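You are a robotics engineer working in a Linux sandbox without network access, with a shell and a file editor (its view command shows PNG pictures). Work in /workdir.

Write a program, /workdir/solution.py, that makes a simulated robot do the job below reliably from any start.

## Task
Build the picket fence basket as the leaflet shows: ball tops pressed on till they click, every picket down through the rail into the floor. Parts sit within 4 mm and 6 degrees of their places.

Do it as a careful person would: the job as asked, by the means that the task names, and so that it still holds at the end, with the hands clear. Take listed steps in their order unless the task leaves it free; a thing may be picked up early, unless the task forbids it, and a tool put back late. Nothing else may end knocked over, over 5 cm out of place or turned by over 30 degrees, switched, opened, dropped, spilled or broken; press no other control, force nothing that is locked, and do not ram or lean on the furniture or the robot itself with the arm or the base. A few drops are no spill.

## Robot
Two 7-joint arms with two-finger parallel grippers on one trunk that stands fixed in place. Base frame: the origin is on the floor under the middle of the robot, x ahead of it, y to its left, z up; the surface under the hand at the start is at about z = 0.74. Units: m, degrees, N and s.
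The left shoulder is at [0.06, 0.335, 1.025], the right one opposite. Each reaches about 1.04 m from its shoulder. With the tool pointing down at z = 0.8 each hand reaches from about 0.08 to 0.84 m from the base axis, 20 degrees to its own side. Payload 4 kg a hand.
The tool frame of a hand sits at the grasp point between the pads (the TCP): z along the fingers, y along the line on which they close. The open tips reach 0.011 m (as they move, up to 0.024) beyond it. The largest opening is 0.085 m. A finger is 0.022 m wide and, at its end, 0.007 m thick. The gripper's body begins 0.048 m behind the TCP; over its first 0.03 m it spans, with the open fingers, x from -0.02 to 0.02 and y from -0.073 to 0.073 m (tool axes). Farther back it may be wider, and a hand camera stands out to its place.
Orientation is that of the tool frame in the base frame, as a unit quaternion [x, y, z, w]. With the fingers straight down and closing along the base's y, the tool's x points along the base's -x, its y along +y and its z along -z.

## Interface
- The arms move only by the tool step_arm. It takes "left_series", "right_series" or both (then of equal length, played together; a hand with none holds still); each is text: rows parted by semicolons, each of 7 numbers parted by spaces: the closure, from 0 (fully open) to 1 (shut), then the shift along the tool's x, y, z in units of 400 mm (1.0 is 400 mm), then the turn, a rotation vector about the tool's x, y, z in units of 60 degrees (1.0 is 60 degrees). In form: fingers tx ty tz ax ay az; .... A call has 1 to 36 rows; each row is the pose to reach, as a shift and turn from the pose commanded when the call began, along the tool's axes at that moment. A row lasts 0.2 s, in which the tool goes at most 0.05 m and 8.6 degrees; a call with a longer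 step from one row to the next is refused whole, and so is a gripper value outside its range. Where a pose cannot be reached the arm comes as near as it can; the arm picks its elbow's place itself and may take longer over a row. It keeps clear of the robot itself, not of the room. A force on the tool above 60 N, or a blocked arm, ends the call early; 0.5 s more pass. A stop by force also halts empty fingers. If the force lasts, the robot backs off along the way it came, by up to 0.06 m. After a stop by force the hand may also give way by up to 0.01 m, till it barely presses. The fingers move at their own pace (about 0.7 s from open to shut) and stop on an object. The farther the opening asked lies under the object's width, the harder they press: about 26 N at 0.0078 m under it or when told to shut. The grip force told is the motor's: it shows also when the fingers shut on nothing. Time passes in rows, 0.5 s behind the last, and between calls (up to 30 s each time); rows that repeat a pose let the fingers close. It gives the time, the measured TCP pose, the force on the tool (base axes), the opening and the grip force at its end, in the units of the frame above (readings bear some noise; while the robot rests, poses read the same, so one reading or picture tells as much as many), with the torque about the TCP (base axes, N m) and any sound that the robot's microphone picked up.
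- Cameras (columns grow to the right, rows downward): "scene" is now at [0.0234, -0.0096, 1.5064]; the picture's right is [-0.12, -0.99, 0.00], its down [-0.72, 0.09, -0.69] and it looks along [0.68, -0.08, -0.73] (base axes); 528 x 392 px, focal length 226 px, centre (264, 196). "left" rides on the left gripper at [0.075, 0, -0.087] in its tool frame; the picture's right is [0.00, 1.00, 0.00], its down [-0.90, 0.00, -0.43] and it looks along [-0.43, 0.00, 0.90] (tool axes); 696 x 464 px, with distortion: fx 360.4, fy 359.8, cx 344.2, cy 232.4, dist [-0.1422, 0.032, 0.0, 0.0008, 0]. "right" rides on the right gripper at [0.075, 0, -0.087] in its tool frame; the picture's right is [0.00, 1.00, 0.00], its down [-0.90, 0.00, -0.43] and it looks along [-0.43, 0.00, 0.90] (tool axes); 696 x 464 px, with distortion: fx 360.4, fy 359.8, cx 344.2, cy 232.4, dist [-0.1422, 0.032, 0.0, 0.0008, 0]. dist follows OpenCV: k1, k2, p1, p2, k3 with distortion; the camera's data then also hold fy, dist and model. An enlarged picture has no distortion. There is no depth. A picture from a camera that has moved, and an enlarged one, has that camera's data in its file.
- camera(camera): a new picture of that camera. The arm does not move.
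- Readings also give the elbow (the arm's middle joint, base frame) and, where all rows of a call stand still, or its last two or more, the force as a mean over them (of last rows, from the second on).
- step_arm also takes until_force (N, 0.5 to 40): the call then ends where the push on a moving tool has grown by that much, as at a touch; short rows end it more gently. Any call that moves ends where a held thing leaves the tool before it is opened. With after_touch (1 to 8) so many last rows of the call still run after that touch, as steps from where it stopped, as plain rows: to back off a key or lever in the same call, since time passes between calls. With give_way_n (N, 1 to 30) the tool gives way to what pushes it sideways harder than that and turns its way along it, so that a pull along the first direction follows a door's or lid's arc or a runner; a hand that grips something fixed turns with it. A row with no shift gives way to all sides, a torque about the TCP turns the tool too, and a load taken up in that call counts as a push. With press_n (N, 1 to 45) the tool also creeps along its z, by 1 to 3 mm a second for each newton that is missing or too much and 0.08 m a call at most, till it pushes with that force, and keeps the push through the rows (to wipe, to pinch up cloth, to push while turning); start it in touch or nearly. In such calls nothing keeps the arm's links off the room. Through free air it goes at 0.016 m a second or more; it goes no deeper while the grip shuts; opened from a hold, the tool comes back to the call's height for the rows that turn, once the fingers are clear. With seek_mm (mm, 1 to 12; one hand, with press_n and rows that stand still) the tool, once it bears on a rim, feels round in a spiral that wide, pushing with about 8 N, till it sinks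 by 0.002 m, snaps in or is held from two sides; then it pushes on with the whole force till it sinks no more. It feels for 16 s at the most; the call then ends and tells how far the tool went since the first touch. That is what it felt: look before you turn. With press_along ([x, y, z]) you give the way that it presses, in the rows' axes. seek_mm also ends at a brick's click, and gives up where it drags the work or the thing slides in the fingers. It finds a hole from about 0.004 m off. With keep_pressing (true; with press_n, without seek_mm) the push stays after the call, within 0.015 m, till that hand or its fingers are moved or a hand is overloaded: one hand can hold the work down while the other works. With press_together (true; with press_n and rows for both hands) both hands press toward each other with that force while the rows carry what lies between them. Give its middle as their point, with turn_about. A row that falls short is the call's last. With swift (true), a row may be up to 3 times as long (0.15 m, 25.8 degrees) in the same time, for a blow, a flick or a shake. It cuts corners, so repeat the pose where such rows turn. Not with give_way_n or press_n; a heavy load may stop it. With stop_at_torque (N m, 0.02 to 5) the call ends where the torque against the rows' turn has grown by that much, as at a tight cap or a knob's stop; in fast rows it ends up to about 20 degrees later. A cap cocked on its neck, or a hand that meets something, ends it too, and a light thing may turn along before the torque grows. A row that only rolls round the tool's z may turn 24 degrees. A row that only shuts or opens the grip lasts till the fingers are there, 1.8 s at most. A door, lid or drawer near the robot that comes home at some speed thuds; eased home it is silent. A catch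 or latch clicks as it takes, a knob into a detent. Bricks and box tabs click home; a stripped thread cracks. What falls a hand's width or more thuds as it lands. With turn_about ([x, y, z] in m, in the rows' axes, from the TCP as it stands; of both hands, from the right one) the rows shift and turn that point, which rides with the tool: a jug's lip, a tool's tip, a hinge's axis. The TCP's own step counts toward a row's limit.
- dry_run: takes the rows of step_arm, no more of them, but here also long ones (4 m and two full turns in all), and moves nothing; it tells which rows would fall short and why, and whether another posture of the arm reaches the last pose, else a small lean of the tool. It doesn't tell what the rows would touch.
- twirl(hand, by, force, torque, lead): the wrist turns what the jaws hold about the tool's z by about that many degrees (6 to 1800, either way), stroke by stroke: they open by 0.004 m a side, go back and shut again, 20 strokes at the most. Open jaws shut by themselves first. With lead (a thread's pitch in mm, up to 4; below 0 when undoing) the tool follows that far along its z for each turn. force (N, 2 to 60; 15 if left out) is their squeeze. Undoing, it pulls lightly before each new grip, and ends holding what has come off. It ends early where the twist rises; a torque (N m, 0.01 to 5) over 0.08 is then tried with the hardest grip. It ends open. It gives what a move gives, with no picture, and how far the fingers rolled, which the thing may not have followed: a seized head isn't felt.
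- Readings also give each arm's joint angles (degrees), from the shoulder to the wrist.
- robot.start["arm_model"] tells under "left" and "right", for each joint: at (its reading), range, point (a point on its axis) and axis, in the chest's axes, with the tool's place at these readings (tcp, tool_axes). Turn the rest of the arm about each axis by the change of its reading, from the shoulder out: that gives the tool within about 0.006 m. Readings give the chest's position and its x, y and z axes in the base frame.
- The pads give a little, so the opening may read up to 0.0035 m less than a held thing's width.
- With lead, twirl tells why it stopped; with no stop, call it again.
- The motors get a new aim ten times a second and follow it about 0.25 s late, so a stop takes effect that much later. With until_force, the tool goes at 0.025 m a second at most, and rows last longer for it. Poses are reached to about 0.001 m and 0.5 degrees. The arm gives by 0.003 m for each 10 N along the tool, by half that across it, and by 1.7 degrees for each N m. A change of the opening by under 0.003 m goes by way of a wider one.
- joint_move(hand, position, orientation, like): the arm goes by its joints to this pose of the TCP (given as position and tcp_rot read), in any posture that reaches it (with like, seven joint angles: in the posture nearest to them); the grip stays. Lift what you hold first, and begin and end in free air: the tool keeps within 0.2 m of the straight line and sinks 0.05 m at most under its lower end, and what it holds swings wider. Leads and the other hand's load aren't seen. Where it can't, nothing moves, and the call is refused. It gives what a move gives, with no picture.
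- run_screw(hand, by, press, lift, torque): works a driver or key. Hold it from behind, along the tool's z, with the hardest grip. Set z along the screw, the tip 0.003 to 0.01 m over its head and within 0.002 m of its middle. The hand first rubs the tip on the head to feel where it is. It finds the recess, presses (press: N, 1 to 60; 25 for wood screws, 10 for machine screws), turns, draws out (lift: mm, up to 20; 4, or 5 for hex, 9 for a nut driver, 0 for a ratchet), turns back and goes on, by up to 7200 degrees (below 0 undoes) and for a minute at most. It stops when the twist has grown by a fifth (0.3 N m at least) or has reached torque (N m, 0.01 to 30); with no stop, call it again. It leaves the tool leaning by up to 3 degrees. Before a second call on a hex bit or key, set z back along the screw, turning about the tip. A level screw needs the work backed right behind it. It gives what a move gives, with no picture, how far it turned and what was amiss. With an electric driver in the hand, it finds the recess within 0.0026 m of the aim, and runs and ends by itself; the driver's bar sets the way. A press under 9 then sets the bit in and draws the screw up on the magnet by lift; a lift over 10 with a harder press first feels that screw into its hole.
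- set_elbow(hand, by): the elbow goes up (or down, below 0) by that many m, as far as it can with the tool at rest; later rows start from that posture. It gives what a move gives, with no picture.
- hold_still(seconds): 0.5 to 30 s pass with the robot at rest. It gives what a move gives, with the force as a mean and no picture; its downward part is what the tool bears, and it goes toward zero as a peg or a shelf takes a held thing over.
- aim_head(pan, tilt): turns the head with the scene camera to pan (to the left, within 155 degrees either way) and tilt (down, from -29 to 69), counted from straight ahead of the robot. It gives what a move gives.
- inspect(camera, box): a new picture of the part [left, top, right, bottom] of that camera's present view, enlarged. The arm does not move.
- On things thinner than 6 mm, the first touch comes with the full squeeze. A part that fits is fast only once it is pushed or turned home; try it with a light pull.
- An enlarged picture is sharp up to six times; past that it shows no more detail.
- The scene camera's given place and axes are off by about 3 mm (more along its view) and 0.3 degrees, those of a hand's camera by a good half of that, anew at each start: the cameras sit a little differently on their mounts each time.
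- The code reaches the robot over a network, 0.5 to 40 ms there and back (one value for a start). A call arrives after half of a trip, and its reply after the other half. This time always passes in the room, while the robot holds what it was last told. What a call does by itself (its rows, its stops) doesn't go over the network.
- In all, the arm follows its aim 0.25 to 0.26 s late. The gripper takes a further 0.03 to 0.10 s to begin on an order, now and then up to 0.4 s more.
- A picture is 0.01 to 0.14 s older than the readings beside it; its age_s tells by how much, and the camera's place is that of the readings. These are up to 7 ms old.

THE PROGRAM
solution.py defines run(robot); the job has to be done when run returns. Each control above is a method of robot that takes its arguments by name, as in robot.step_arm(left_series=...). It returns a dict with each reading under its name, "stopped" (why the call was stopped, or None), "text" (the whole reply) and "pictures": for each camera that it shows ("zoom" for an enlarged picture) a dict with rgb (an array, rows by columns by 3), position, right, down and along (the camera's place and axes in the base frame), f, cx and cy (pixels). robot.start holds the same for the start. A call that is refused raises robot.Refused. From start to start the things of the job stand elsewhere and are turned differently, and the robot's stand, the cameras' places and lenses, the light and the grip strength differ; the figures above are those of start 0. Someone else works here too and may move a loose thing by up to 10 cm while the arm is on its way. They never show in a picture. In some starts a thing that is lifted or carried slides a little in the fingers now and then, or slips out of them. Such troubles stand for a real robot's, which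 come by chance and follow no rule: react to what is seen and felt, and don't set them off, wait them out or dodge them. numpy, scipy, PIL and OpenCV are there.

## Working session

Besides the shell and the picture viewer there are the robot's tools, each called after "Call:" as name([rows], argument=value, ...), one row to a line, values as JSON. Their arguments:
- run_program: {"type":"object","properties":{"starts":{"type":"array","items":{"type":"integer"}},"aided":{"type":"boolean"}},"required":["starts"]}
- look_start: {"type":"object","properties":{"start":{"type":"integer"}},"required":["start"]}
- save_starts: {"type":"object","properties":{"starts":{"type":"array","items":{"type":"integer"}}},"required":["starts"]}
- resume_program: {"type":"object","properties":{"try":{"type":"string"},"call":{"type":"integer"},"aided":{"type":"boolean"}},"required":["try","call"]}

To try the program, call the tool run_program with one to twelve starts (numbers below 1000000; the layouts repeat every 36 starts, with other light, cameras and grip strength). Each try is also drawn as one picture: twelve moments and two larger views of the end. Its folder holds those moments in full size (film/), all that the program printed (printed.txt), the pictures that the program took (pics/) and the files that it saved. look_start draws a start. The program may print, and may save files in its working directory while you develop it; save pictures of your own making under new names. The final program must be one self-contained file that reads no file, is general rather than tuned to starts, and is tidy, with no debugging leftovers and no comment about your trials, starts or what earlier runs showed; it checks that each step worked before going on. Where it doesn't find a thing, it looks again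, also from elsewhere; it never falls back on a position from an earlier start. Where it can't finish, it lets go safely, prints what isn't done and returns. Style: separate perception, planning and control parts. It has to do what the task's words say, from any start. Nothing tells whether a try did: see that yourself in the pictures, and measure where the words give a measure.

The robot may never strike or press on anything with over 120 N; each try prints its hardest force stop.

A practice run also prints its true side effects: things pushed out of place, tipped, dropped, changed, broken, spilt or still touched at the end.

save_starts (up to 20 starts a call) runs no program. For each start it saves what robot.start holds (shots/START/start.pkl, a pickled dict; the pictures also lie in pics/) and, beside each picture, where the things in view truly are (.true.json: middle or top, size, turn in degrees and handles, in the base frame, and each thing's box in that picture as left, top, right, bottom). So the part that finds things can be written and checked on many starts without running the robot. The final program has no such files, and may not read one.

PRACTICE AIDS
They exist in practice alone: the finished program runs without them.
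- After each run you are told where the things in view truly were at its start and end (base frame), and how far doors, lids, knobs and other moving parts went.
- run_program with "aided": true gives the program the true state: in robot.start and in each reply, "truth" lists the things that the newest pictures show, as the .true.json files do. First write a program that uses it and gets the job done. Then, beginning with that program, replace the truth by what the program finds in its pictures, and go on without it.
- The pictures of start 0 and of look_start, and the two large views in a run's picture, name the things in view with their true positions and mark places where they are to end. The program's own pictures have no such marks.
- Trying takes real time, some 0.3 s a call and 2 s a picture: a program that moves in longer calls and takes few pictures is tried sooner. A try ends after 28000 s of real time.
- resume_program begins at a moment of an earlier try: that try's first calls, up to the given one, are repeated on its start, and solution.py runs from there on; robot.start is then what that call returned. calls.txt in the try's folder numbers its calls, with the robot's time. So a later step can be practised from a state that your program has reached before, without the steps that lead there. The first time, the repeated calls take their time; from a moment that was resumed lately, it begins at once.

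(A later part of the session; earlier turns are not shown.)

Call:
run_program(starts=[1,4,7,8,11,12,15,20,27,29,30,31], aided=true)

```text
start 1: the program ran to its end; ended at 104 s after 61 calls; force stops 0; side effects: none; picture: runs/009_start1/film.png
truly, at the start (base frame, m): fence rail middle [0.57, 0.33, 0.77], turned -90.0 degrees; fence post middle [0.41, 0.411, 0.813], turned -90.0 degrees; fence post middle [0.41, 0.357, 0.813], turned -90.0 degrees; fence post middle [0.41, 0.303, 0.813], turned -90.0 degrees; fence post middle [0.41, 0.249, 0.813], turned -90.0 degrees; fence picket middle [0.502, -0.145, 0.822], turned -90.0 degrees; heart picket middle [0.591, -0.145, 0.836], turned -90.0 degrees; fence picket middle [0.412, -0.09, 0.822], turned -90.0 degrees; fence picket middle [0.502, -0.09, 0.822], turned -90.0 degrees; fence picket middle [0.592, -0.09, 0.822], turned -90.0 degrees; fence picket middle [0.592, -0.255, 0.822], turned -90.0 degrees; fence picket middle [0.412, -0.2, 0.822], turned -90.0 degrees; fence picket middle [0.502, -0.2, 0.822], turned -90.0 degrees; fence picket middle [0.592, -0.2, 0.822], turned -90.0 degrees; fence picket middle [0.412, -0.145, 0.822], turned -90.0 degrees; ball top middle [0.374, 0.137, 0.767], turned 121.0 degrees
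truly, at the end (base frame, m): fence rail middle [0.55, 0.08, 0.858], turned -90.0 degrees; fence post middle [0.614, -0.008, 0.815], turned -40.0 degrees; fence post middle [0.486, -0.008, 0.815], turned -40.0 degrees; fence post middle [0.614, 0.168, 0.815], turned -40.0 degrees; fence post middle [0.486, 0.168, 0.815], turned -40.0 degrees; fence picket middle [0.502, -0.145, 0.822], turned -90.0 degrees; heart picket middle [0.59, -0.145, 0.836], turned -90.0 degrees; fence picket middle [0.412, -0.09, 0.822], turned -90.0 degrees; fence picket middle [0.502, -0.09, 0.822], turned -90.0 degrees; fence picket middle [0.592, -0.09, 0.822], turned -90.0 degrees; fence picket middle [0.592, -0.255, 0.822], turned -90.0 degrees; fence picket middle [0.412, -0.2, 0.822], turned -90.0 degrees; fence picket middle [0.502, -0.2, 0.822], turned -90.0 degrees; fence picket middle [0.592, -0.2, 0.822], turned -90.0 degrees; fence picket middle [0.412, -0.145, 0.822], turned -90.0 degrees; ball top middle [0.374, 0.137, 0.767], turned 121.0 degrees

start 4: the program ran to its end; ended at 108 s after 61 calls; force stops 0; side effects: none; picture: runs/009_start4/film.png
truly, at the start (base frame, m): fence rail middle [0.47, 0.23, 0.77], turned -90.0 degrees; fence post middle [0.31, 0.311, 0.813], turned -90.0 degrees; fence post middle [0.31, 0.257, 0.813], turned -90.0 degrees; fence post middle [0.31, 0.203, 0.813], turned -90.0 degrees; fence post middle [0.31, 0.149, 0.813], turned -90.0 degrees; fence picket middle [0.402, -0.245, 0.822], turned -90.0 degrees; heart picket middle [0.491, -0.245, 0.836], turned -90.0 degrees; fence picket middle [0.312, -0.19, 0.822], turned -90.0 degrees; fence picket middle [0.402, -0.19, 0.822], turned -90.0 degrees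; fence picket middle [0.492, -0.19, 0.822], turned -90.0 degrees; fence picket middle [0.492, -0.355, 0.822], turned -90.0 degrees; fence picket middle [0.312, -0.3, 0.822], turned -90.0 degrees; fence picket middle [0.402, -0.3, 0.822], turned -90.0 degrees; fence picket middle [0.492, -0.3, 0.822], turned -90.0 degrees; fence picket middle [0.312, -0.245, 0.822], turned -90.0 degrees; ball top middle [0.317, 0.017, 0.767], turned 38.0 degrees
truly, at the end (base frame, m): fence rail middle [0.449, -0.02, 0.858], turned -90.0 degrees; fence post middle [0.514, -0.108, 0.815], turned -40.0 degrees; fence post middle [0.386, -0.108, 0.815], turned -40.0 degrees; fence post middle [0.514, 0.068, 0.815], turned -40.0 degrees; fence post middle [0.386, 0.068, 0.815], turned -40.0 degrees; fence picket middle [0.402, -0.245, 0.822], turned -90.0 degrees; heart picket middle [0.49, -0.245, 0.836], turned -90.0 degrees; fence picket middle [0.312, -0.19, 0.822], turned -90.0 degrees; fence picket middle [0.402, -0.19, 0.822], turned -90.0 degrees; fence picket middle [0.492, -0.19, 0.822], turned -90.0 degrees; fence picket middle [0.492, -0.355, 0.822], turned -90.0 degrees; fence picket middle [0.312, -0.3, 0.822], turned -90.0 degrees; fence picket middle [0.402, -0.3, 0.822], turned -90.0 degrees; fence picket middle [0.492, -0.3, 0.822], turned -90.0 degrees; fence picket middle [0.312, -0.245, 0.822], turned -90.0 degrees; ball top middle [0.317, 0.017, 0.767], turned 38.0 degrees

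start 7: the program ran to its end; ended at 101 s after 61 calls; force stops 0; side effects: none; picture: runs/009_start7/film.png
truly, at the start (base frame, m): fence rail middle [0.52, 0.28, 0.77], turned -90.0 degrees; fence post middle [0.36, 0.361, 0.813], turned -90.0 degrees; fence post middle [0.36, 0.307, 0.813], turned -90.0 degrees; fence post middle [0.36, 0.253, 0.813], turned -90.0 degrees; fence post middle [0.36, 0.199, 0.813], turned -90.0 degrees; fence picket middle [0.452, -0.195, 0.822], turned -90.0 degrees; heart picket middle [0.541, -0.195, 0.836], turned -90.0 degrees; fence picket middle [0.362, -0.14, 0.822], turned -90.0 degrees; fence picket middle [0.452, -0.14, 0.822], turned -90.0 degrees; fence picket middle [0.542, -0.14, 0.822], turned -90.0 degrees; fence picket middle [0.542, -0.305, 0.822], turned -90.0 degrees; fence picket middle [0.362, -0.25, 0.822], turned -90.0 degrees; fence picket middle [0.452, -0.25, 0.822], turned -90.0 degrees; fence picket middle [0.542, -0.25, 0.822], turned -90.0 degrees; fence picket middle [0.362, -0.195, 0.822], turned -90.0 degrees; ball top middle [0.378, 0.474, 0.751], turned -75.0 degrees
truly, at the end (base frame, m): fence rail middle [0.516, -0.024, 0.803], turned -89.0 degrees; fence post middle [0.504, -0.008, 0.781], turned -125.0 degrees; fence post middle [0.4, 0.053, 0.761], turned 179.0 degrees; fence post middle [0.563, 0.119, 0.815], turned -31.0 degrees; fence post middle [0.443, 0.084, 0.811], turned -25.0 degrees; fence picket middle [0.452, -0.195, 0.822], turned -90.0 degrees; heart picket middle [0.54, -0.195, 0.836], turned -90.0 degrees; fence picket middle [0.362, -0.14, 0.822], turned -90.0 degrees; fence picket middle [0.452, -0.14, 0.822], turned -90.0 degrees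; fence picket middle [0.542, -0.14, 0.822], turned -90.0 degrees; fence picket middle [0.542, -0.305, 0.822], turned -90.0 degrees; fence picket middle [0.362, -0.25, 0.822], turned -90.0 degrees; fence picket middle [0.452, -0.25, 0.822], turned -90.0 degrees; fence picket middle [0.542, -0.25, 0.822], turned -90.0 degrees; fence picket middle [0.362, -0.195, 0.822], turned -90.0 degrees; ball top middle [0.378, 0.474, 0.751], turned -75.0 degrees

start 8: the program ran to its end; ended at 106 s after 61 calls; force stops 0; side effects: none; picture: runs/009_start8/film.png
truly, at the start (base frame, m): fence rail middle [0.47, 0.28, 0.77], turned -90.0 degrees; fence post middle [0.31, 0.361, 0.813], turned -90.0 degrees; fence post middle [0.31, 0.307, 0.813], turned -90.0 degrees; fence post middle [0.31, 0.253, 0.813], turned -90.0 degrees; fence post middle [0.31, 0.199, 0.813], turned -90.0 degrees; fence picket middle [0.402, -0.195, 0.822], turned -90.0 degrees; heart picket middle [0.491, -0.195, 0.836], turned -90.0 degrees; fence picket middle [0.312, -0.14, 0.822], turned -90.0 degrees; fence picket middle [0.402, -0.14, 0.822], turned -90.0 degrees; fence picket middle [0.492, -0.14, 0.822], turned -90.0 degrees; fence picket middle [0.492, -0.305, 0.822], turned -90.0 degrees; fence picket middle [0.312, -0.25, 0.822], turned -90.0 degrees; fence picket middle [0.402, -0.25, 0.822], turned -90.0 degrees; fence picket middle [0.492, -0.25, 0.822], turned -90.0 degrees; fence picket middle [0.312, -0.195, 0.822], turned -90.0 degrees; ball top middle [0.236, -0.221, 0.755], turned 137.0 degrees
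truly, at the end (base frame, m): fence rail middle [0.449, 0.03, 0.858], turned -90.0 degrees; fence post middle [0.514, -0.058, 0.815], turned -40.0 degrees; fence post middle [0.386, -0.058, 0.815], turned -40.0 degrees; fence post middle [0.514, 0.118, 0.815], turned -40.0 degrees; fence post middle [0.386, 0.118, 0.815], turned -40.0 degrees; fence picket middle [0.402, -0.195, 0.822], turned -90.0 degrees; heart picket middle [0.49, -0.195, 0.836], turned -90.0 degrees; fence picket middle [0.312, -0.14, 0.822], turned -90.0 degrees; fence picket middle [0.402, -0.14, 0.822], turned -90.0 degrees; fence picket middle [0.492, -0.14, 0.822], turned -90.0 degrees; fence picket middle [0.492, -0.305, 0.822], turned -90.0 degrees; fence picket middle [0.312, -0.25, 0.822], turned -90.0 degrees; fence picket middle [0.402, -0.25, 0.822], turned -90.0 degrees; fence picket middle [0.492, -0.25, 0.822], turned -90.0 degrees; fence picket middle [0.312, -0.195, 0.822], turned -90.0 degrees; ball top middle [0.236, -0.221, 0.755], turned 137.0 degrees

start 11: the program crashed; ended at 52 s after 36 calls; force stops 0; side effects: pf post is still touched; picture: runs/009_start11/film.png
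truly, at the start (base frame, m): fence rail middle [0.52, 0.23, 0.77], turned -90.0 degrees; fence post middle [0.36, 0.311, 0.813], turned -90.0 degrees; fence post middle [0.36, 0.257, 0.813], turned -90.0 degrees; fence post middle [0.36, 0.203, 0.813], turned -90.0 degrees; fence post middle [0.36, 0.149, 0.813], turned -90.0 degrees; fence picket middle [0.452, -0.245, 0.822], turned -90.0 degrees; heart picket middle [0.541, -0.245, 0.836], turned -90.0 degrees; fence picket middle [0.362, -0.19, 0.822], turned -90.0 degrees; fence picket middle [0.452, -0.19, 0.822], turned -90.0 degrees; fence picket middle [0.542, -0.19, 0.822], turned -90.0 degrees; fence picket middle [0.542, -0.355, 0.822], turned -90.0 degrees; fence picket middle [0.362, -0.3, 0.822], turned -90.0 degrees; fence picket middle [0.452, -0.3, 0.822], turned -90.0 degrees; fence picket middle [0.542, -0.3, 0.822], turned -90.0 degrees; fence picket middle [0.362, -0.245, 0.822], turned -90.0 degrees; ball top middle [0.582, -0.181, 0.767], turned 101.0 degrees
truly, at the end (base frame, m): fence rail middle [0.52, 0.23, 0.77], turned -90.0 degrees; fence post middle [0.522, -0.02, 0.929], turned -50.0 degrees; fence post middle [0.36, 0.257, 0.813], turned -90.0 degrees; fence post middle [0.36, 0.203, 0.813], turned -90.0 degrees; fence post middle [0.36, 0.149, 0.813], turned -90.0 degrees; fence picket middle [0.452, -0.245, 0.822], turned -90.0 degrees; heart picket middle [0.54, -0.245, 0.836], turned -90.0 degrees; fence picket middle [0.36, -0.19, 0.822], turned -90.0 degrees; fence picket middle [0.452, -0.19, 0.822], turned -90.0 degrees; fence picket middle [0.542, -0.19, 0.822], turned -90.0 degrees; fence picket middle [0.542, -0.355, 0.822], turned -90.0 degrees; fence picket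 middle [0.36, -0.3, 0.822], turned -90.0 degrees; fence picket middle [0.452, -0.3, 0.822], turned -90.0 degrees; fence picket middle [0.542, -0.3, 0.822], turned -90.0 degrees; fence picket middle [0.36, -0.245, 0.822], turned -90.0 degrees; ball top middle [0.582, -0.181, 0.767], turned 101.0 degrees
Traceback (most recent call last):
  File "solution.py", line 69, in run
    L.go(([*h,.845],D2),step=.004,until_force=8); L.go(g=.5)
    ~~~~^^^^^^^^^^^^^^^^^^^^^^^^^^^^^^^^^^^^^^^^
  File "solution.py", line 36, in go
    s.r=r=s.robot.step_arm(**{s.side+'_series':';'.join(' '.join('%.5f'%v for v in r) for r in rows)},**kw)
          ~~~~~~~~~~~~~~~~^^^^^^^^^^^^^^^^^^^^^^^^^^^^^^^^^^^^^^^^^^^^^^^^^^^^^^^^^^^^^^^^^^^^^^^^^^^^^^^^^
Refused: row 1 steps farther than a row can; nothing moved

start 12: the program ran to its end; ended at 110 s after 61 calls; force stops 0; side effects: none; picture: runs/009_start12/film.png
truly, at the start (base frame, m): fence rail middle [0.57, 0.33, 0.77], turned -90.0 degrees; fence post middle [0.41, 0.411, 0.813], turned -90.0 degrees; fence post middle [0.41, 0.357, 0.813], turned -90.0 degrees; fence post middle [0.41, 0.303, 0.813], turned -90.0 degrees; fence post middle [0.41, 0.249, 0.813], turned -90.0 degrees; fence picket middle [0.502, -0.145, 0.822], turned -90.0 degrees; heart picket middle [0.591, -0.145, 0.836], turned -90.0 degrees; fence picket middle [0.412, -0.09, 0.822], turned -90.0 degrees; fence picket middle [0.502, -0.09, 0.822], turned -90.0 degrees; fence picket middle [0.592, -0.09, 0.822], turned -90.0 degrees; fence picket middle [0.592, -0.255, 0.822], turned -90.0 degrees; fence picket middle [0.412, -0.2, 0.822], turned -90.0 degrees; fence picket middle [0.502, -0.2, 0.822], turned -90.0 degrees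; fence picket middle [0.592, -0.2, 0.822], turned -90.0 degrees; fence picket middle [0.412, -0.145, 0.822], turned -90.0 degrees; ball top middle [0.356, 0.243, 0.767], turned 122.0 degrees
truly, at the end (base frame, m): fence rail middle [0.548, 0.057, 0.823], turned -88.0 degrees; fence post middle [0.764, 0.083, 0.749], turned 42.0 degrees; fence post middle [0.392, 0.39, 0.813], turned -90.0 degrees; fence post middle [0.623, 0.239, 0.761], turned -114.0 degrees; fence post middle [0.481, 0.147, 0.827], turned -36.0 degrees; fence picket middle [0.479, -0.112, 0.822], turned -90.0 degrees; heart picket middle [0.576, -0.111, 0.836], turned -90.0 degrees; fence picket middle [0.393, -0.058, 0.822], turned -90.0 degrees; fence picket middle [0.48, -0.057, 0.822], turned -90.0 degrees; fence picket middle [0.572, -0.056, 0.822], turned -90.0 degrees; fence picket middle [0.571, -0.221, 0.822], turned -90.0 degrees; fence picket middle [0.389, -0.168, 0.822], turned -90.0 degrees; fence picket middle [0.479, -0.167, 0.822], turned -90.0 degrees; fence picket middle [0.571, -0.166, 0.822], turned -89.0 degrees; fence picket middle [0.389, -0.113, 0.822], turned -90.0 degrees; ball top middle [0.337, 0.275, 0.767], turned 124.0 degrees

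start 15: the program ran to its end; ended at 107 s after 61 calls; force stops 0; side effects: none; picture: runs/009_start15/film.png
truly, at the start (base frame, m): fence rail middle [0.52, 0.18, 0.77], turned -90.0 degrees; fence post middle [0.36, 0.261, 0.813], turned -90.0 degrees; fence post middle [0.36, 0.207, 0.813], turned -90.0 degrees; fence post middle [0.36, 0.153, 0.813], turned -90.0 degrees; fence post middle [0.36, 0.099, 0.813], turned -90.0 degrees; fence picket middle [0.452, -0.295, 0.822], turned -90.0 degrees; heart picket middle [0.541, -0.295, 0.836], turned -90.0 degrees; fence picket middle [0.362, -0.24, 0.822], turned -90.0 degrees; fence picket middle [0.452, -0.24, 0.822], turned -90.0 degrees; fence picket middle [0.542, -0.24, 0.822], turned -90.0 degrees; fence picket middle [0.542, -0.405, 0.822], turned -90.0 degrees; fence picket middle [0.362, -0.35, 0.822], turned -90.0 degrees; fence picket middle [0.452, -0.35, 0.822], turned -90.0 degrees; fence picket middle [0.542, -0.35, 0.822], turned -90.0 degrees; fence picket middle [0.362, -0.295, 0.822], turned -90.0 degrees; ball top middle [0.406, 0.131, 0.767], turned 121.0 degrees
truly, at the end (base frame, m): fence rail middle [0.5, -0.071, 0.858], turned -90.0 degrees; fence post middle [0.564, -0.158, 0.815], turned -40.0 degrees; fence post middle [0.435, -0.158, 0.815], turned -39.0 degrees; fence post middle [0.564, 0.018, 0.815], turned -40.0 degrees; fence post middle [0.436, 0.018, 0.815], turned -40.0 degrees; fence picket middle [0.452, -0.295, 0.822], turned -90.0 degrees; heart picket middle [0.54, -0.295, 0.836], turned -90.0 degrees; fence picket middle [0.362, -0.24, 0.822], turned -90.0 degrees; fence picket middle [0.452, -0.24, 0.822], turned -90.0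 degrees; fence picket middle [0.542, -0.24, 0.822], turned -90.0 degrees; fence picket middle [0.542, -0.405, 0.822], turned -90.0 degrees; fence picket middle [0.362, -0.35, 0.822], turned -90.0 degrees; fence picket middle [0.452, -0.35, 0.822], turned -90.0 degrees; fence picket middle [0.542, -0.35, 0.822], turned -90.0 degrees; fence picket middle [0.362, -0.295, 0.822], turned -90.0 degrees; ball top middle [0.406, 0.131, 0.767], turned 121.0 degrees

start 20: the program ran to its end; ended at 102 s after 61 calls; force stops 0; side effects: none; picture: runs/009_start20/film.png
truly, at the start (base frame, m): fence rail middle [0.57, 0.38, 0.77], turned -90.0 degrees; fence post middle [0.41, 0.461, 0.813], turned -90.0 degrees; fence post middle [0.41, 0.407, 0.813], turned -90.0 degrees; fence post middle [0.41, 0.353, 0.813], turned -90.0 degrees; fence post middle [0.41, 0.299, 0.813], turned -90.0 degrees; fence picket middle [0.502, -0.095, 0.822], turned -90.0 degrees; heart picket middle [0.591, -0.095, 0.836], turned -90.0 degrees; fence picket middle [0.412, -0.04, 0.822], turned -90.0 degrees; fence picket middle [0.502, -0.04, 0.822], turned -90.0 degrees; fence picket middle [0.592, -0.04, 0.822], turned -90.0 degrees; fence picket middle [0.592, -0.205, 0.822], turned -90.0 degrees; fence picket middle [0.412, -0.15, 0.822], turned -90.0 degrees; fence picket middle [0.502, -0.15, 0.822], turned -90.0 degrees; fence picket middle [0.592, -0.15, 0.822], turned -90.0 degrees; fence picket middle [0.412, -0.095, 0.822], turned -90.0 degrees; ball top middle [0.375, -0.004, 0.767], turned 86.0 degrees
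truly, at the end (base frame, m): fence rail middle [0.55, 0.13, 0.858], turned -90.0 degrees; fence post middle [0.614, 0.042, 0.815], turned -40.0 degrees; fence post middle [0.486, 0.042, 0.815], turned -40.0 degrees; fence post middle [0.614, 0.218, 0.815], turned -40.0 degrees; fence post middle [0.486, 0.218, 0.815], turned -40.0 degrees; fence picket middle [0.502, -0.095, 0.822], turned -90.0 degrees; heart picket middle [0.59, -0.095, 0.836], turned -90.0 degrees; fence picket middle [0.412, -0.04, 0.822], turned -90.0 degrees; fence picket middle [0.502, -0.04, 0.822], turned -90.0 degrees; fence picket middle [0.592, -0.04, 0.822], turned -90.0 degrees; fence picket middle [0.592, -0.205, 0.822], turned -90.0 degrees; fence picket middle [0.412, -0.15, 0.822], turned -90.0 degrees; fence picket middle [0.502, -0.15, 0.822], turned -90.0 degrees; fence picket middle [0.592, -0.15, 0.822], turned -90.0 degrees; fence picket middle [0.412, -0.095, 0.822], turned -90.0 degrees; ball top middle [0.375, -0.004, 0.767], turned 86.0 degrees

start 27: the program crashed; ended at 42 s after 36 calls; force stops 0; side effects: pf post is still touched; picture: runs/009_start27/film.png
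truly, at the start (base frame, m): fence rail middle [0.47, 0.38, 0.77], turned -90.0 degrees; fence post middle [0.31, 0.461, 0.813], turned -90.0 degrees; fence post middle [0.31, 0.407, 0.813], turned -90.0 degrees; fence post middle [0.31, 0.353, 0.813], turned -90.0 degrees; fence post middle [0.31, 0.299, 0.813], turned -90.0 degrees; fence picket middle [0.402, -0.095, 0.822], turned -90.0 degrees; heart picket middle [0.491, -0.095, 0.836], turned -90.0 degrees; fence picket middle [0.312, -0.04, 0.822], turned -90.0 degrees; fence picket middle [0.402, -0.04, 0.822], turned -90.0 degrees; fence picket middle [0.492, -0.04, 0.822], turned -90.0 degrees; fence picket middle [0.492, -0.205, 0.822], turned -90.0 degrees; fence picket middle [0.312, -0.15, 0.822], turned -90.0 degrees; fence picket middle [0.402, -0.15, 0.822], turned -90.0 degrees; fence picket middle [0.492, -0.15, 0.822], turned -90.0 degrees; fence picket middle [0.312, -0.095, 0.822], turned -90.0 degrees; ball top middle [0.565, 0.007, 0.767], turned 116.0 degrees
truly, at the end (base frame, m): fence rail middle [0.47, 0.38, 0.77], turned -90.0 degrees; fence post middle [0.346, 0.383, 0.933], turned -81.0 degrees; fence post middle [0.31, 0.407, 0.813], turned -90.0 degrees; fence post middle [0.31, 0.353, 0.813], turned -90.0 degrees; fence post middle [0.31, 0.299, 0.813], turned -90.0 degrees; fence picket middle [0.402, -0.095, 0.822], turned -90.0 degrees; heart picket middle [0.49, -0.095, 0.836], turned -90.0 degrees; fence picket middle [0.312, -0.04, 0.822], turned -90.0 degrees; fence picket middle [0.402, -0.04, 0.822], turned -90.0 degrees; fence picket middle [0.492, -0.04, 0.822], turned -90.0 degrees; fence picket middle [0.492, -0.205, 0.822], turned -90.0 degrees; fence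 picket middle [0.312, -0.15, 0.822], turned -90.0 degrees; fence picket middle [0.402, -0.15, 0.822], turned -90.0 degrees; fence picket middle [0.492, -0.15, 0.822], turned -90.0 degrees; fence picket middle [0.312, -0.095, 0.822], turned -90.0 degrees; ball top middle [0.565, 0.007, 0.767], turned 116.0 degrees
Traceback (most recent call last):
  File "solution.py", line 69, in run
    L.go(([*h,.845],D2),step=.004,until_force=8); L.go(g=.5)
    ~~~~^^^^^^^^^^^^^^^^^^^^^^^^^^^^^^^^^^^^^^^^
  File "solution.py", line 36, in go
    s.r=r=s.robot.step_arm(**{s.side+'_series':';'.join(' '.join('%.5f'%v for v in r) for r in rows)},**kw)
          ~~~~~~~~~~~~~~~~^^^^^^^^^^^^^^^^^^^^^^^^^^^^^^^^^^^^^^^^^^^^^^^^^^^^^^^^^^^^^^^^^^^^^^^^^^^^^^^^^
Refused: row 1 steps farther than a row can; nothing moved

start 29: the program ran to its end; ended at 101 s after 61 calls; force stops 0; side effects: none; picture: runs/009_start29/film.png
truly, at the start (base frame, m): fence rail middle [0.52, 0.28, 0.77], turned -90.0 degrees; fence post middle [0.36, 0.361, 0.813], turned -90.0 degrees; fence post middle [0.36, 0.307, 0.813], turned -90.0 degrees; fence post middle [0.36, 0.253, 0.813], turned -90.0 degrees; fence post middle [0.36, 0.199, 0.813], turned -90.0 degrees; fence picket middle [0.452, -0.195, 0.822], turned -90.0 degrees; heart picket middle [0.541, -0.195, 0.836], turned -90.0 degrees; fence picket middle [0.362, -0.14, 0.822], turned -90.0 degrees; fence picket middle [0.452, -0.14, 0.822], turned -90.0 degrees; fence picket middle [0.542, -0.14, 0.822], turned -90.0 degrees; fence picket middle [0.542, -0.305, 0.822], turned -90.0 degrees; fence picket middle [0.362, -0.25, 0.822], turned -90.0 degrees; fence picket middle [0.452, -0.25, 0.822], turned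 -90.0 degrees; fence picket middle [0.542, -0.25, 0.822], turned -90.0 degrees; fence picket middle [0.362, -0.195, 0.822], turned -90.0 degrees; ball top middle [0.393, 0.486, 0.751], turned -172.0 degrees
truly, at the end (base frame, m): fence rail middle [0.51, 0.03, 0.831], turned -83.0 degrees; fence post middle [0.519, 0.047, 0.781], turned -179.0 degrees; fence post middle [0.47, 0.021, 0.781], turned -38.0 degrees; fence post middle [0.567, 0.119, 0.816], turned -36.0 degrees; fence post middle [0.436, 0.111, 0.816], turned -34.0 degrees; fence picket middle [0.452, -0.195, 0.822], turned -90.0 degrees; heart picket middle [0.54, -0.195, 0.836], turned -90.0 degrees; fence picket middle [0.362, -0.14, 0.822], turned -90.0 degrees; fence picket middle [0.452, -0.14, 0.822], turned -90.0 degrees; fence picket middle [0.542, -0.14, 0.822], turned -90.0 degrees; fence picket middle [0.542, -0.305, 0.822], turned -90.0 degrees; fence picket middle [0.362, -0.25, 0.822], turned -90.0 degrees; fence picket middle [0.452, -0.25, 0.822], turned -90.0 degrees; fence picket middle [0.542, -0.25, 0.822], turned -90.0 degrees; fence picket middle [0.362, -0.195, 0.822], turned -90.0 degrees; ball top middle [0.393, 0.486, 0.751], turned -172.0 degrees

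start 30: the program ran to its end; ended at 104 s after 61 calls; force stops 0; side effects: none; picture: runs/009_start30/film.png
truly, at the start (base frame, m): fence rail middle [0.62, 0.33, 0.77], turned -90.0 degrees; fence post middle [0.46, 0.411, 0.813], turned -90.0 degrees; fence post middle [0.46, 0.357, 0.813], turned -90.0 degrees; fence post middle [0.46, 0.303, 0.813], turned -90.0 degrees; fence post middle [0.46, 0.249, 0.813], turned -90.0 degrees; fence picket middle [0.552, -0.145, 0.822], turned -90.0 degrees; heart picket middle [0.641, -0.145, 0.836], turned -90.0 degrees; fence picket middle [0.462, -0.09, 0.822], turned -90.0 degrees; fence picket middle [0.552, -0.09, 0.822], turned -90.0 degrees; fence picket middle [0.642, -0.09, 0.822], turned -90.0 degrees; fence picket middle [0.642, -0.255, 0.822], turned -90.0 degrees; fence picket middle [0.462, -0.2, 0.822], turned -90.0 degrees; fence picket middle [0.552, -0.2, 0.822], turned -90.0 degrees; fence picket middle [0.642, -0.2, 0.822], turned -90.0 degrees; fence picket middle [0.462, -0.145, 0.822], turned -90.0 degrees; ball top middle [0.415, 0.344, 0.767], turned -23.0 degrees
truly, at the end (base frame, m): fence rail middle [0.601, 0.08, 0.858], turned -90.0 degrees; fence post middle [0.664, -0.008, 0.815], turned -40.0 degrees; fence post middle [0.536, -0.007, 0.815], turned -40.0 degrees; fence post middle [0.664, 0.169, 0.815], turned -40.0 degrees; fence post middle [0.537, 0.169, 0.815], turned -41.0 degrees; fence picket middle [0.552, -0.145, 0.822], turned -90.0 degrees; heart picket middle [0.64, -0.145, 0.836], turned -90.0 degrees; fence picket middle [0.462, -0.09, 0.822], turned -90.0 degrees; fence picket middle [0.552, -0.09, 0.822], turned -90.0 degrees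; fence picket middle [0.642, -0.09, 0.822], turned -90.0 degrees; fence picket middle [0.642, -0.255, 0.822], turned -90.0 degrees; fence picket middle [0.462, -0.2, 0.822], turned -90.0 degrees; fence picket middle [0.552, -0.2, 0.822], turned -90.0 degrees; fence picket middle [0.642, -0.2, 0.822], turned -90.0 degrees; fence picket middle [0.462, -0.145, 0.822], turned -90.0 degrees; ball top middle [0.415, 0.344, 0.767], turned -23.0 degrees

start 31: the program ran to its end; ended at 104 s after 61 calls; force stops 0; side effects: none; picture: runs/009_start31/film.png
truly, at the start (base frame, m): fence rail middle [0.57, 0.18, 0.77], turned -90.0 degrees; fence post middle [0.41, 0.261, 0.813], turned -90.0 degrees; fence post middle [0.41, 0.207, 0.813], turned -90.0 degrees; fence post middle [0.41, 0.153, 0.813], turned -90.0 degrees; fence post middle [0.41, 0.099, 0.813], turned -90.0 degrees; fence picket middle [0.502, -0.295, 0.822], turned -90.0 degrees; heart picket middle [0.591, -0.295, 0.836], turned -90.0 degrees; fence picket middle [0.412, -0.24, 0.822], turned -90.0 degrees; fence picket middle [0.502, -0.24, 0.822], turned -90.0 degrees; fence picket middle [0.592, -0.24, 0.822], turned -90.0 degrees; fence picket middle [0.592, -0.405, 0.822], turned -90.0 degrees; fence picket middle [0.412, -0.35, 0.822], turned -90.0 degrees; fence picket middle [0.502, -0.35, 0.822], turned -90.0 degrees; fence picket middle [0.592, -0.35, 0.822], turned -90.0 degrees; fence picket middle [0.412, -0.295, 0.822], turned -90.0 degrees; ball top middle [0.753, -0.123, 0.751], turned -117.0 degrees
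truly, at the end (base frame, m): fence rail middle [0.55, -0.07, 0.858], turned -90.0 degrees; fence post middle [0.614, -0.158, 0.815], turned -40.0 degrees; fence post middle [0.486, -0.158, 0.815], turned -40.0 degrees; fence post middle [0.614, 0.018, 0.815], turned -40.0 degrees; fence post middle [0.486, 0.018, 0.815], turned -40.0 degrees; fence picket middle [0.502, -0.295, 0.822], turned -90.0 degrees; heart picket middle [0.59, -0.295, 0.836], turned -90.0 degrees; fence picket middle [0.412, -0.24, 0.822], turned -90.0 degrees; fence picket middle [0.502, -0.24, 0.822], turned -90.0 degrees; fence picket middle [0.592, -0.24, 0.822], turned -90.0 degrees; fence picket middle [0.592, -0.405, 0.822], turned -90.0 degrees; fence picket middle [0.412, -0.35, 0.822], turned -90.0 degrees; fence picket middle [0.502, -0.35, 0.822], turned -90.0 degrees; fence picket middle [0.592, -0.35, 0.822], turned -90.0 degrees; fence picket middle [0.412, -0.295, 0.822], turned -90.0 degrees; ball top middle [0.753, -0.123, 0.751], turned -117.0 degrees
```

```bash
cd /workdir; ls runs; df -h /workdir | tail -1; du -sh runs
```

```text
003_start9
004_start0
005_start0
006_start0
007_start0
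008_start2
009_start1
009_start11
009_start12
009_start15
009_start20
009_start27
009_start29
009_start30
009_start31
009_start4
009_start7
009_start8
/dev/vda        252G  1.7G   80G   2% /
163M	runs
```

```bash
cd /workdir; for s in 7 11 12 27 29; do echo "== $s"; tr -s ' ' < runs/009_start$s/log.txt | sed -n '/POST 0/,/POST 1/p' | cut -c1-330; done; echo;  tr -s ' ' < runs/009_start7/log.txt | sed -n '/POST 1/,$p' | grep -E "w 0.0[12]|POST|RAIL" | sed -E 's/ \[[-0-9 ]*\] \(/ (/' | cut -c1-220
```

```text
== 7
POST 0
l 2.5 44.7 [0.3617, 0.3605, 0.9301] e [ 1.7 -0.5 0.1] [0. 0. 0.2] w 0.0432 0.0 [106 -20 116 121 4 52 98] (array([-31., 2., 113.]), 0, [0.36, 0.361, 0.813]) 
l 0.9 46.0 [0.3595, 0.3616, 0.8533] e [-0.5 0.6 0.3] [-0.1 0. 0.2] w 0.0432 0.0 [117 -30 128 128 14 38 92] (array([-10., -1., 39.]), 0, [0.36, 0.361, 0.813]) 
l 1.6 47.2 [0.3596, 0.3614, 0.8529] e [-0.4 0.4 -0.1] [0. 0. 0.2] w 0.018 38.8 [117 -30 128 128 14 37 92] (array([-10., -0., 39.]), 0, [0.36, 0.361, 0.813]) 
l 6.0 51.2 [0.5453, -0.0119, 0.9773] e [-18.7 46.1 99.3] [ 0.3 0.3 -5.2] w 0.018 39.0 [175 -58 92 80 66 81 -30] (array([-10., 0., 39.]), 0, [0.545, -0.012, 0.937]) ['left hand out of reach, approached as far as the arm can: row 13 (row 13: joint 1 at its end (1 is at the shoulder); short by 0.008 m and 1.0 degrees)']
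l 1.6 52.1 [0.5462, -0.0125, 0.9734] e [-17.8 45.5 128.4] [-0.1 0.2 -4.7] w 0.018 38.9 [175 -62 88 80 70 84 -33] (array([-10., 0., 38.]), 0, [0.546, -0.013, 0.934]) ['left hand out of reach, approached as far as the arm can: row 2 (row 2: joint 1 at its end (1 is at the shoulder); short by 0.006 m and 0.0 degrees)']
l 1.4 53.2 [0.5461, -0.0125, 0.9735] e [-0.1 0. 0.1] [-0. -0. 0.] w 0.0424 0.0 [175 -62 88 80 70 84 -33] (array([-37., -1., 139.]), 1, [0.546, -0.012, 0.83]) ['heard: thud']
POST 1
== 11
POST 0
l 2.3 44.6 [0.3624, 0.3143, 0.9309] e [2.4 3.3 0.9] [0.1 0.2 0.1] w 0.0428 0.1 [114 -18 118 123 1 50 94] (array([-27., 2., 115.]), 0, [0.36, 0.311, 0.813]) 
l 1.2 45.9 [0.3563, 0.31, 0.8531] e [-3.7 -1. 0.1] [-0.3 0.3 -0.2] w 0.0428 0.1 [126 -28 128 131 11 34 87] (array([-12., -4., 38.]), 0, [0.36, 0.311, 0.813]) 
l 2.3 47.0 [0.3575, 0.3105, 0.8536] e [1.2 0.5 0.5] [-0.1 -0.3 -0.1] w 0.0182 32.6 [125 -28 128 131 11 33 87] (array([-11., -0., 39.]), 1, [0.358, 0.311, 0.813]) 
l 8.4 50.9 [0.5215, -0.0185, 0.9772] e [-42.5 89.5 99.2] [ 0.7 0.7 -11. ] w 0.0182 33.1 [175 -55 96 82 60 77 -25] (array([-11., -1., 39.]), 1, [0.521, -0.017, 0.937]) ['left hand out of reach, approached as far as the arm can: row 12 (row 12: joint 1 at its end (1 is at the shoulder); short by 0.018 m and 2.0 degrees)']
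l 1.8 52.1 [0.5231, -0.0205, 0.9692] e [-34.8 74.7 105.3] [ 0.5 0.2 -8.6] w 0.0182 32.8 [176 -57 94 83 63 78 -28] (array([-11., -1., 39.]), 1, [0.523, -0.019, 0.929]) ['left hand out of reach, approached as far as the arm can: row 3 (row 3: joint 1 at its end (1 is at the shoulder); short by 0.004 m and 0.0 degrees)']
== 12
POST 0
l 2.2 43.0 [0.4113, 0.4106, 0.9281] e [ 1.3 -0.4 -1.9] [-0. -0.1 -0.2] w 0.0424 0.0 [103 -54 88 111 42 72 62] (array([-30., 2., 111.]), 0, [0.41, 0.411, 0.813]) 
l 1.4 45.1 [0.4098, 0.4117, 0.8515] e [-0.2 0.7 -1.5] [ 0.1 -0. -0.1] w 0.0424 0.0 [106 -60 96 117 51 64 59] (array([-9., -0., 37.]), 0, [0.41, 0.411, 0.813]) 
l 3.8 47.0 [0.4102, 0.4109, 0.8515] e [ 0.2 -0.1 -1.5] [ 0.2 -0. -0.1] w 0.0181 43.3 [106 -60 96 117 51 64 58] (array([-9., 0., 37.]), 0, [0.41, 0.41, 0.813]) 
l 4.7 51.3 [0.6071, 0.0078, 0.9742] e [-6.9 15.8 96.2] [ 0.2 0. -1.9] w 0.0181 43.7 [175 -62 92 70 70 84 -25] (array([-10., 0., 37.]), 1, [0.607, 0.008, 0.936]) ['left hand out of reach, approached as far as the arm can: row 14 (row 14: joint 1 at its end (1 is at the shoulder); short by 0.02 m and 2.0 degrees)']
l 7.7 57.9 [0.6115, -0.0032, 0.8683] e [-2.5 4.8 23.3] [-0.1 0. -0.1] w 0.0181 44.1 [175 -72 94 78 79 77 -33] (array([-10., -1., 37.]), 1, [0.612, -0.003, 0.83]) ["stopped in row 30 (left hand): the force on the tool changed by as much as was asked; the commanded pose now lies on the row's line, as far along as the tool got"]
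l 2.5 59.2 [0.6115, -0.0032, 0.8683] e [0. 0. 0.] [-0.1 0. -0.1] w 0.0424 0.1 [175 -72 94 78 79 77 -33] (array([ 34., -19., 119.]), 108, [0.673, -0.03, 0.762]) 
POST 1
== 27
POST 0
l 1.9 36.1 [0.309, 0.461, 0.929] e [-1. 0. -1.] [-0.2 -0.1 0.2] w 0.0425 0.0 [ 18 49 102 121 -46 94 -168] (array([-30., -1., 112.]), 0, [0.31, 0.461, 0.813]) 
l 1.2 37.5 [0.309, 0.4608, 0.8518] e [-1. -0.2 -1.2] [-0.2 -0.1 0.2] w 0.0425 0.1 [ 13 56 92 127 -56 86 -161] (array([-10., -1., 37.]), 0, [0.31, 0.461, 0.813]) 
l 1.8 38.8 [0.3091, 0.4607, 0.852] e [-0.9 -0.3 -1. ] [-0.2 -0.1 0.2] w 0.018 35.2 [ 13 56 92 127 -56 86 -161] (array([-11., 0., 38.]), 1, [0.309, 0.461, 0.813]) 
l 3.1 40.6 [0.3453, 0.3847, 0.9746] e [-168.7 342.7 96.6] [ 0.4 0.3 -40.8] w 0.018 35.1 [ 29 63 124 119 -48 117 -175] (array([-11., 0., 38.]), 1, [0.345, 0.386, 0.935]) ['left hand out of reach, approached as far as the arm can: row 6 (row 6: joint 6, 7 at its end (1 is at the shoulder); short by 0.044 m and 5.0 degrees)']
l 1.4 41.5 [0.3456, 0.3822, 0.972] e [-59.8 119.7 43.6] [ -0.7 -0.2 -14.6] w 0.018 35.3 [ 29 64 124 119 -48 117 -176] (array([-10., -1., 38.]), 1, [0.346, 0.383, 0.933]) ['left hand out of reach, approached as far as the arm can: row 2 (row 2: joint 6, 7 at its end (1 is at the shoulder); short by 0.005 m and 1.0 degrees)']
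== 29
POST 0
l 2.4 45.1 [0.3599, 0.3617, 0.9299] e [-0.1 0.7 -0.1] [ 0. 0.2 -0. ] w 0.0429 0.0 [106 -20 116 121 4 53 98] (array([-29., -0., 113.]), 0, [0.36, 0.361, 0.813]) 
l 1.2 46.4 [0.3598, 0.3619, 0.853] e [-0.2 0.9 0. ] [-0. 0.2 -0.2] w 0.0429 0.1 [117 -30 128 128 15 38 92] (array([-10., -0., 39.]), 0, [0.36, 0.361, 0.813]) 
l 2.0 47.6 [0.3596, 0.362, 0.8532] e [-0.4 1. 0.2] [-0. 0.2 -0.2] w 0.0181 35.3 [117 -30 128 128 15 38 92] (array([-9., -1., 39.]), 0, [0.36, 0.361, 0.813]) 
l 7.0 51.7 [0.5445, -0.013, 0.9737] e [-19.5 45. 95.7] [ 0.3 0.1 -4.9] w 0.0177 35.4 [175 -60 90 80 68 82 -32] (array([-10., -0., 38.]), 0, [0.545, -0.013, 0.934]) ['left hand out of reach, approached as far as the arm can: row 13 (row 13: joint 1 at its end (1 is at the shoulder); short by 0.006 m and 0.0 degrees)']
l 1.7 52.6 [0.5459, -0.0131, 0.9702] e [-18.1 44.9 125.2] [ 0.3 0.1 -4.4] w 0.0177 34.5 [176 -60 91 80 68 82 -32] (array([-10., -0., 39.]), 0, [0.546, -0.013, 0.93]) ['left hand out of reach, approached as far as the arm can: row 2 (row 2: joint 1 at its end (1 is at the shoulder); short by 0.004 m and 0.0 degrees)']
l 2.1 53.8 [0.5458, -0.0131, 0.9703] e [-0.1 0. 0.1] [ 0. -0. -0.] w 0.0424 0.1 [176 -60 91 80 68 82 -32] (array([-36., -1., 136.]), 1, [0.546, -0.012, 0.83]) ['heard: thud']
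POST 1

POST 1
l 2.0 58.4 [0.3611, 0.3083, 0.8521] e [ 1.1 1.3 -0.9] [ 0.1 0.1 -0.2] w 0.018 38.8 (array([-9., 0., 38.]), 1, [0.361, 0.307, 0.813]) 
l 5.6 61.4 [0.4273, -0.023, 0.9751] e [-8.7 35. 97.1] [ 0.5 0.1 -4.8] w 0.018 38.6 (array([-9., 0., 38.]), 0, [0.428, -0.024, 0.936]) ['left hand out of reach, approached as far as the arm can: row 12 (row 12: joint 1 at
l 1.8 62.4 [0.4279, -0.0238, 0.9681] e [ -8.1 34.2 123.1] [ 0.5 0.1 -4.8] w 0.018 38.3 (array([-9., -0., 38.]), 0, [0.429, -0.024, 0.929]) ['left hand out of reach, approached as far as the arm can: row 2 (row 2: joint 1
POST 2
l 2.0 68.5 [0.361, 0.2525, 0.8501] e [-0.1 0.3 -0.1] [-0.1 0. 0.2] w 0.018 39.1 (array([-10., -0., 36.]), 1, [0.361, 0.253, 0.813]) 
l 5.6 71.8 [0.5636, 0.1188, 0.8806] e [-0.4 0.8 2.6] [-0.2 -0.2 0.1] w 0.018 38.9 (array([-10., 0., 35.]), 1, [0.563, 0.119, 0.844]) 
l 5.5 74.4 [0.5633, 0.1183, 0.852] e [-0.7 0.3 7. ] [-0.2 -0.3 0.2] w 0.018 38.8 (array([-10., -0., 35.]), 1, [0.563, 0.119, 0.815]) ["stopped in row 9 (left hand): the force on the tool changed by as much as was asked; 
POST 3
l 3.0 80.8 [0.3629, 0.1992, 0.8573] e [-0.8 0. -0.1] [-0.1 0.3 0.1] w 0.0181 39.0 (array([-11., 1., 43.]), 2, [0.362, 0.199, 0.813]) 
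l 4.9 84.2 [0.4351, 0.1189, 0.877] e [-0.9 0.9 -1. ] [-0.2 -0.1 0.4] w 0.0181 38.1 (array([-11., 1., 43.]), 1, [0.435, 0.118, 0.833]) 
l 4.0 86.2 [0.4351, 0.1187, 0.8592] e [-0.9 0.7 14.2] [-0.3 0.1 0.2] w 0.0181 39.1 (array([-11., 0., 43.]), 0, [0.435, 0.118, 0.815]) ["stopped in row 8 (left hand): the force on the tool changed by as much as was asked;
RAIL
l 2.5 92.9 [0.4541, 0.2823, 0.7804] e [0. 0.1 0.4] [-0.2 0.1 0.2] w 0.0236 38.6 (array([ 2., -64., 10.]), 0, [0.518, 0.28, 0.77]) 
l 3.0 95.7 [0.438, 0.0307, 0.9066] e [ 2. 0.7 11.6] [-0.5 -0.2 0.3] w 0.0236 38.7 (array([ 2., -64., 11.]), 0, [0.502, 0.029, 0.896]) ['left hand out of reach, approached as far as the arm can: row 11 (row 11: joint 1 at
l 3.3 98.2 [0.4382, 0.0303, 0.8739] e [ 2.2 0.3 18.9] [-1.2 -1.1 0.4] w 0.0238 38.6 (array([ 3., -64., 7.]), 5, [0.502, 0.028, 0.868]) ['left hand out of reach, approached as far as the arm can: row 10 (row 10: joint 1 a
```

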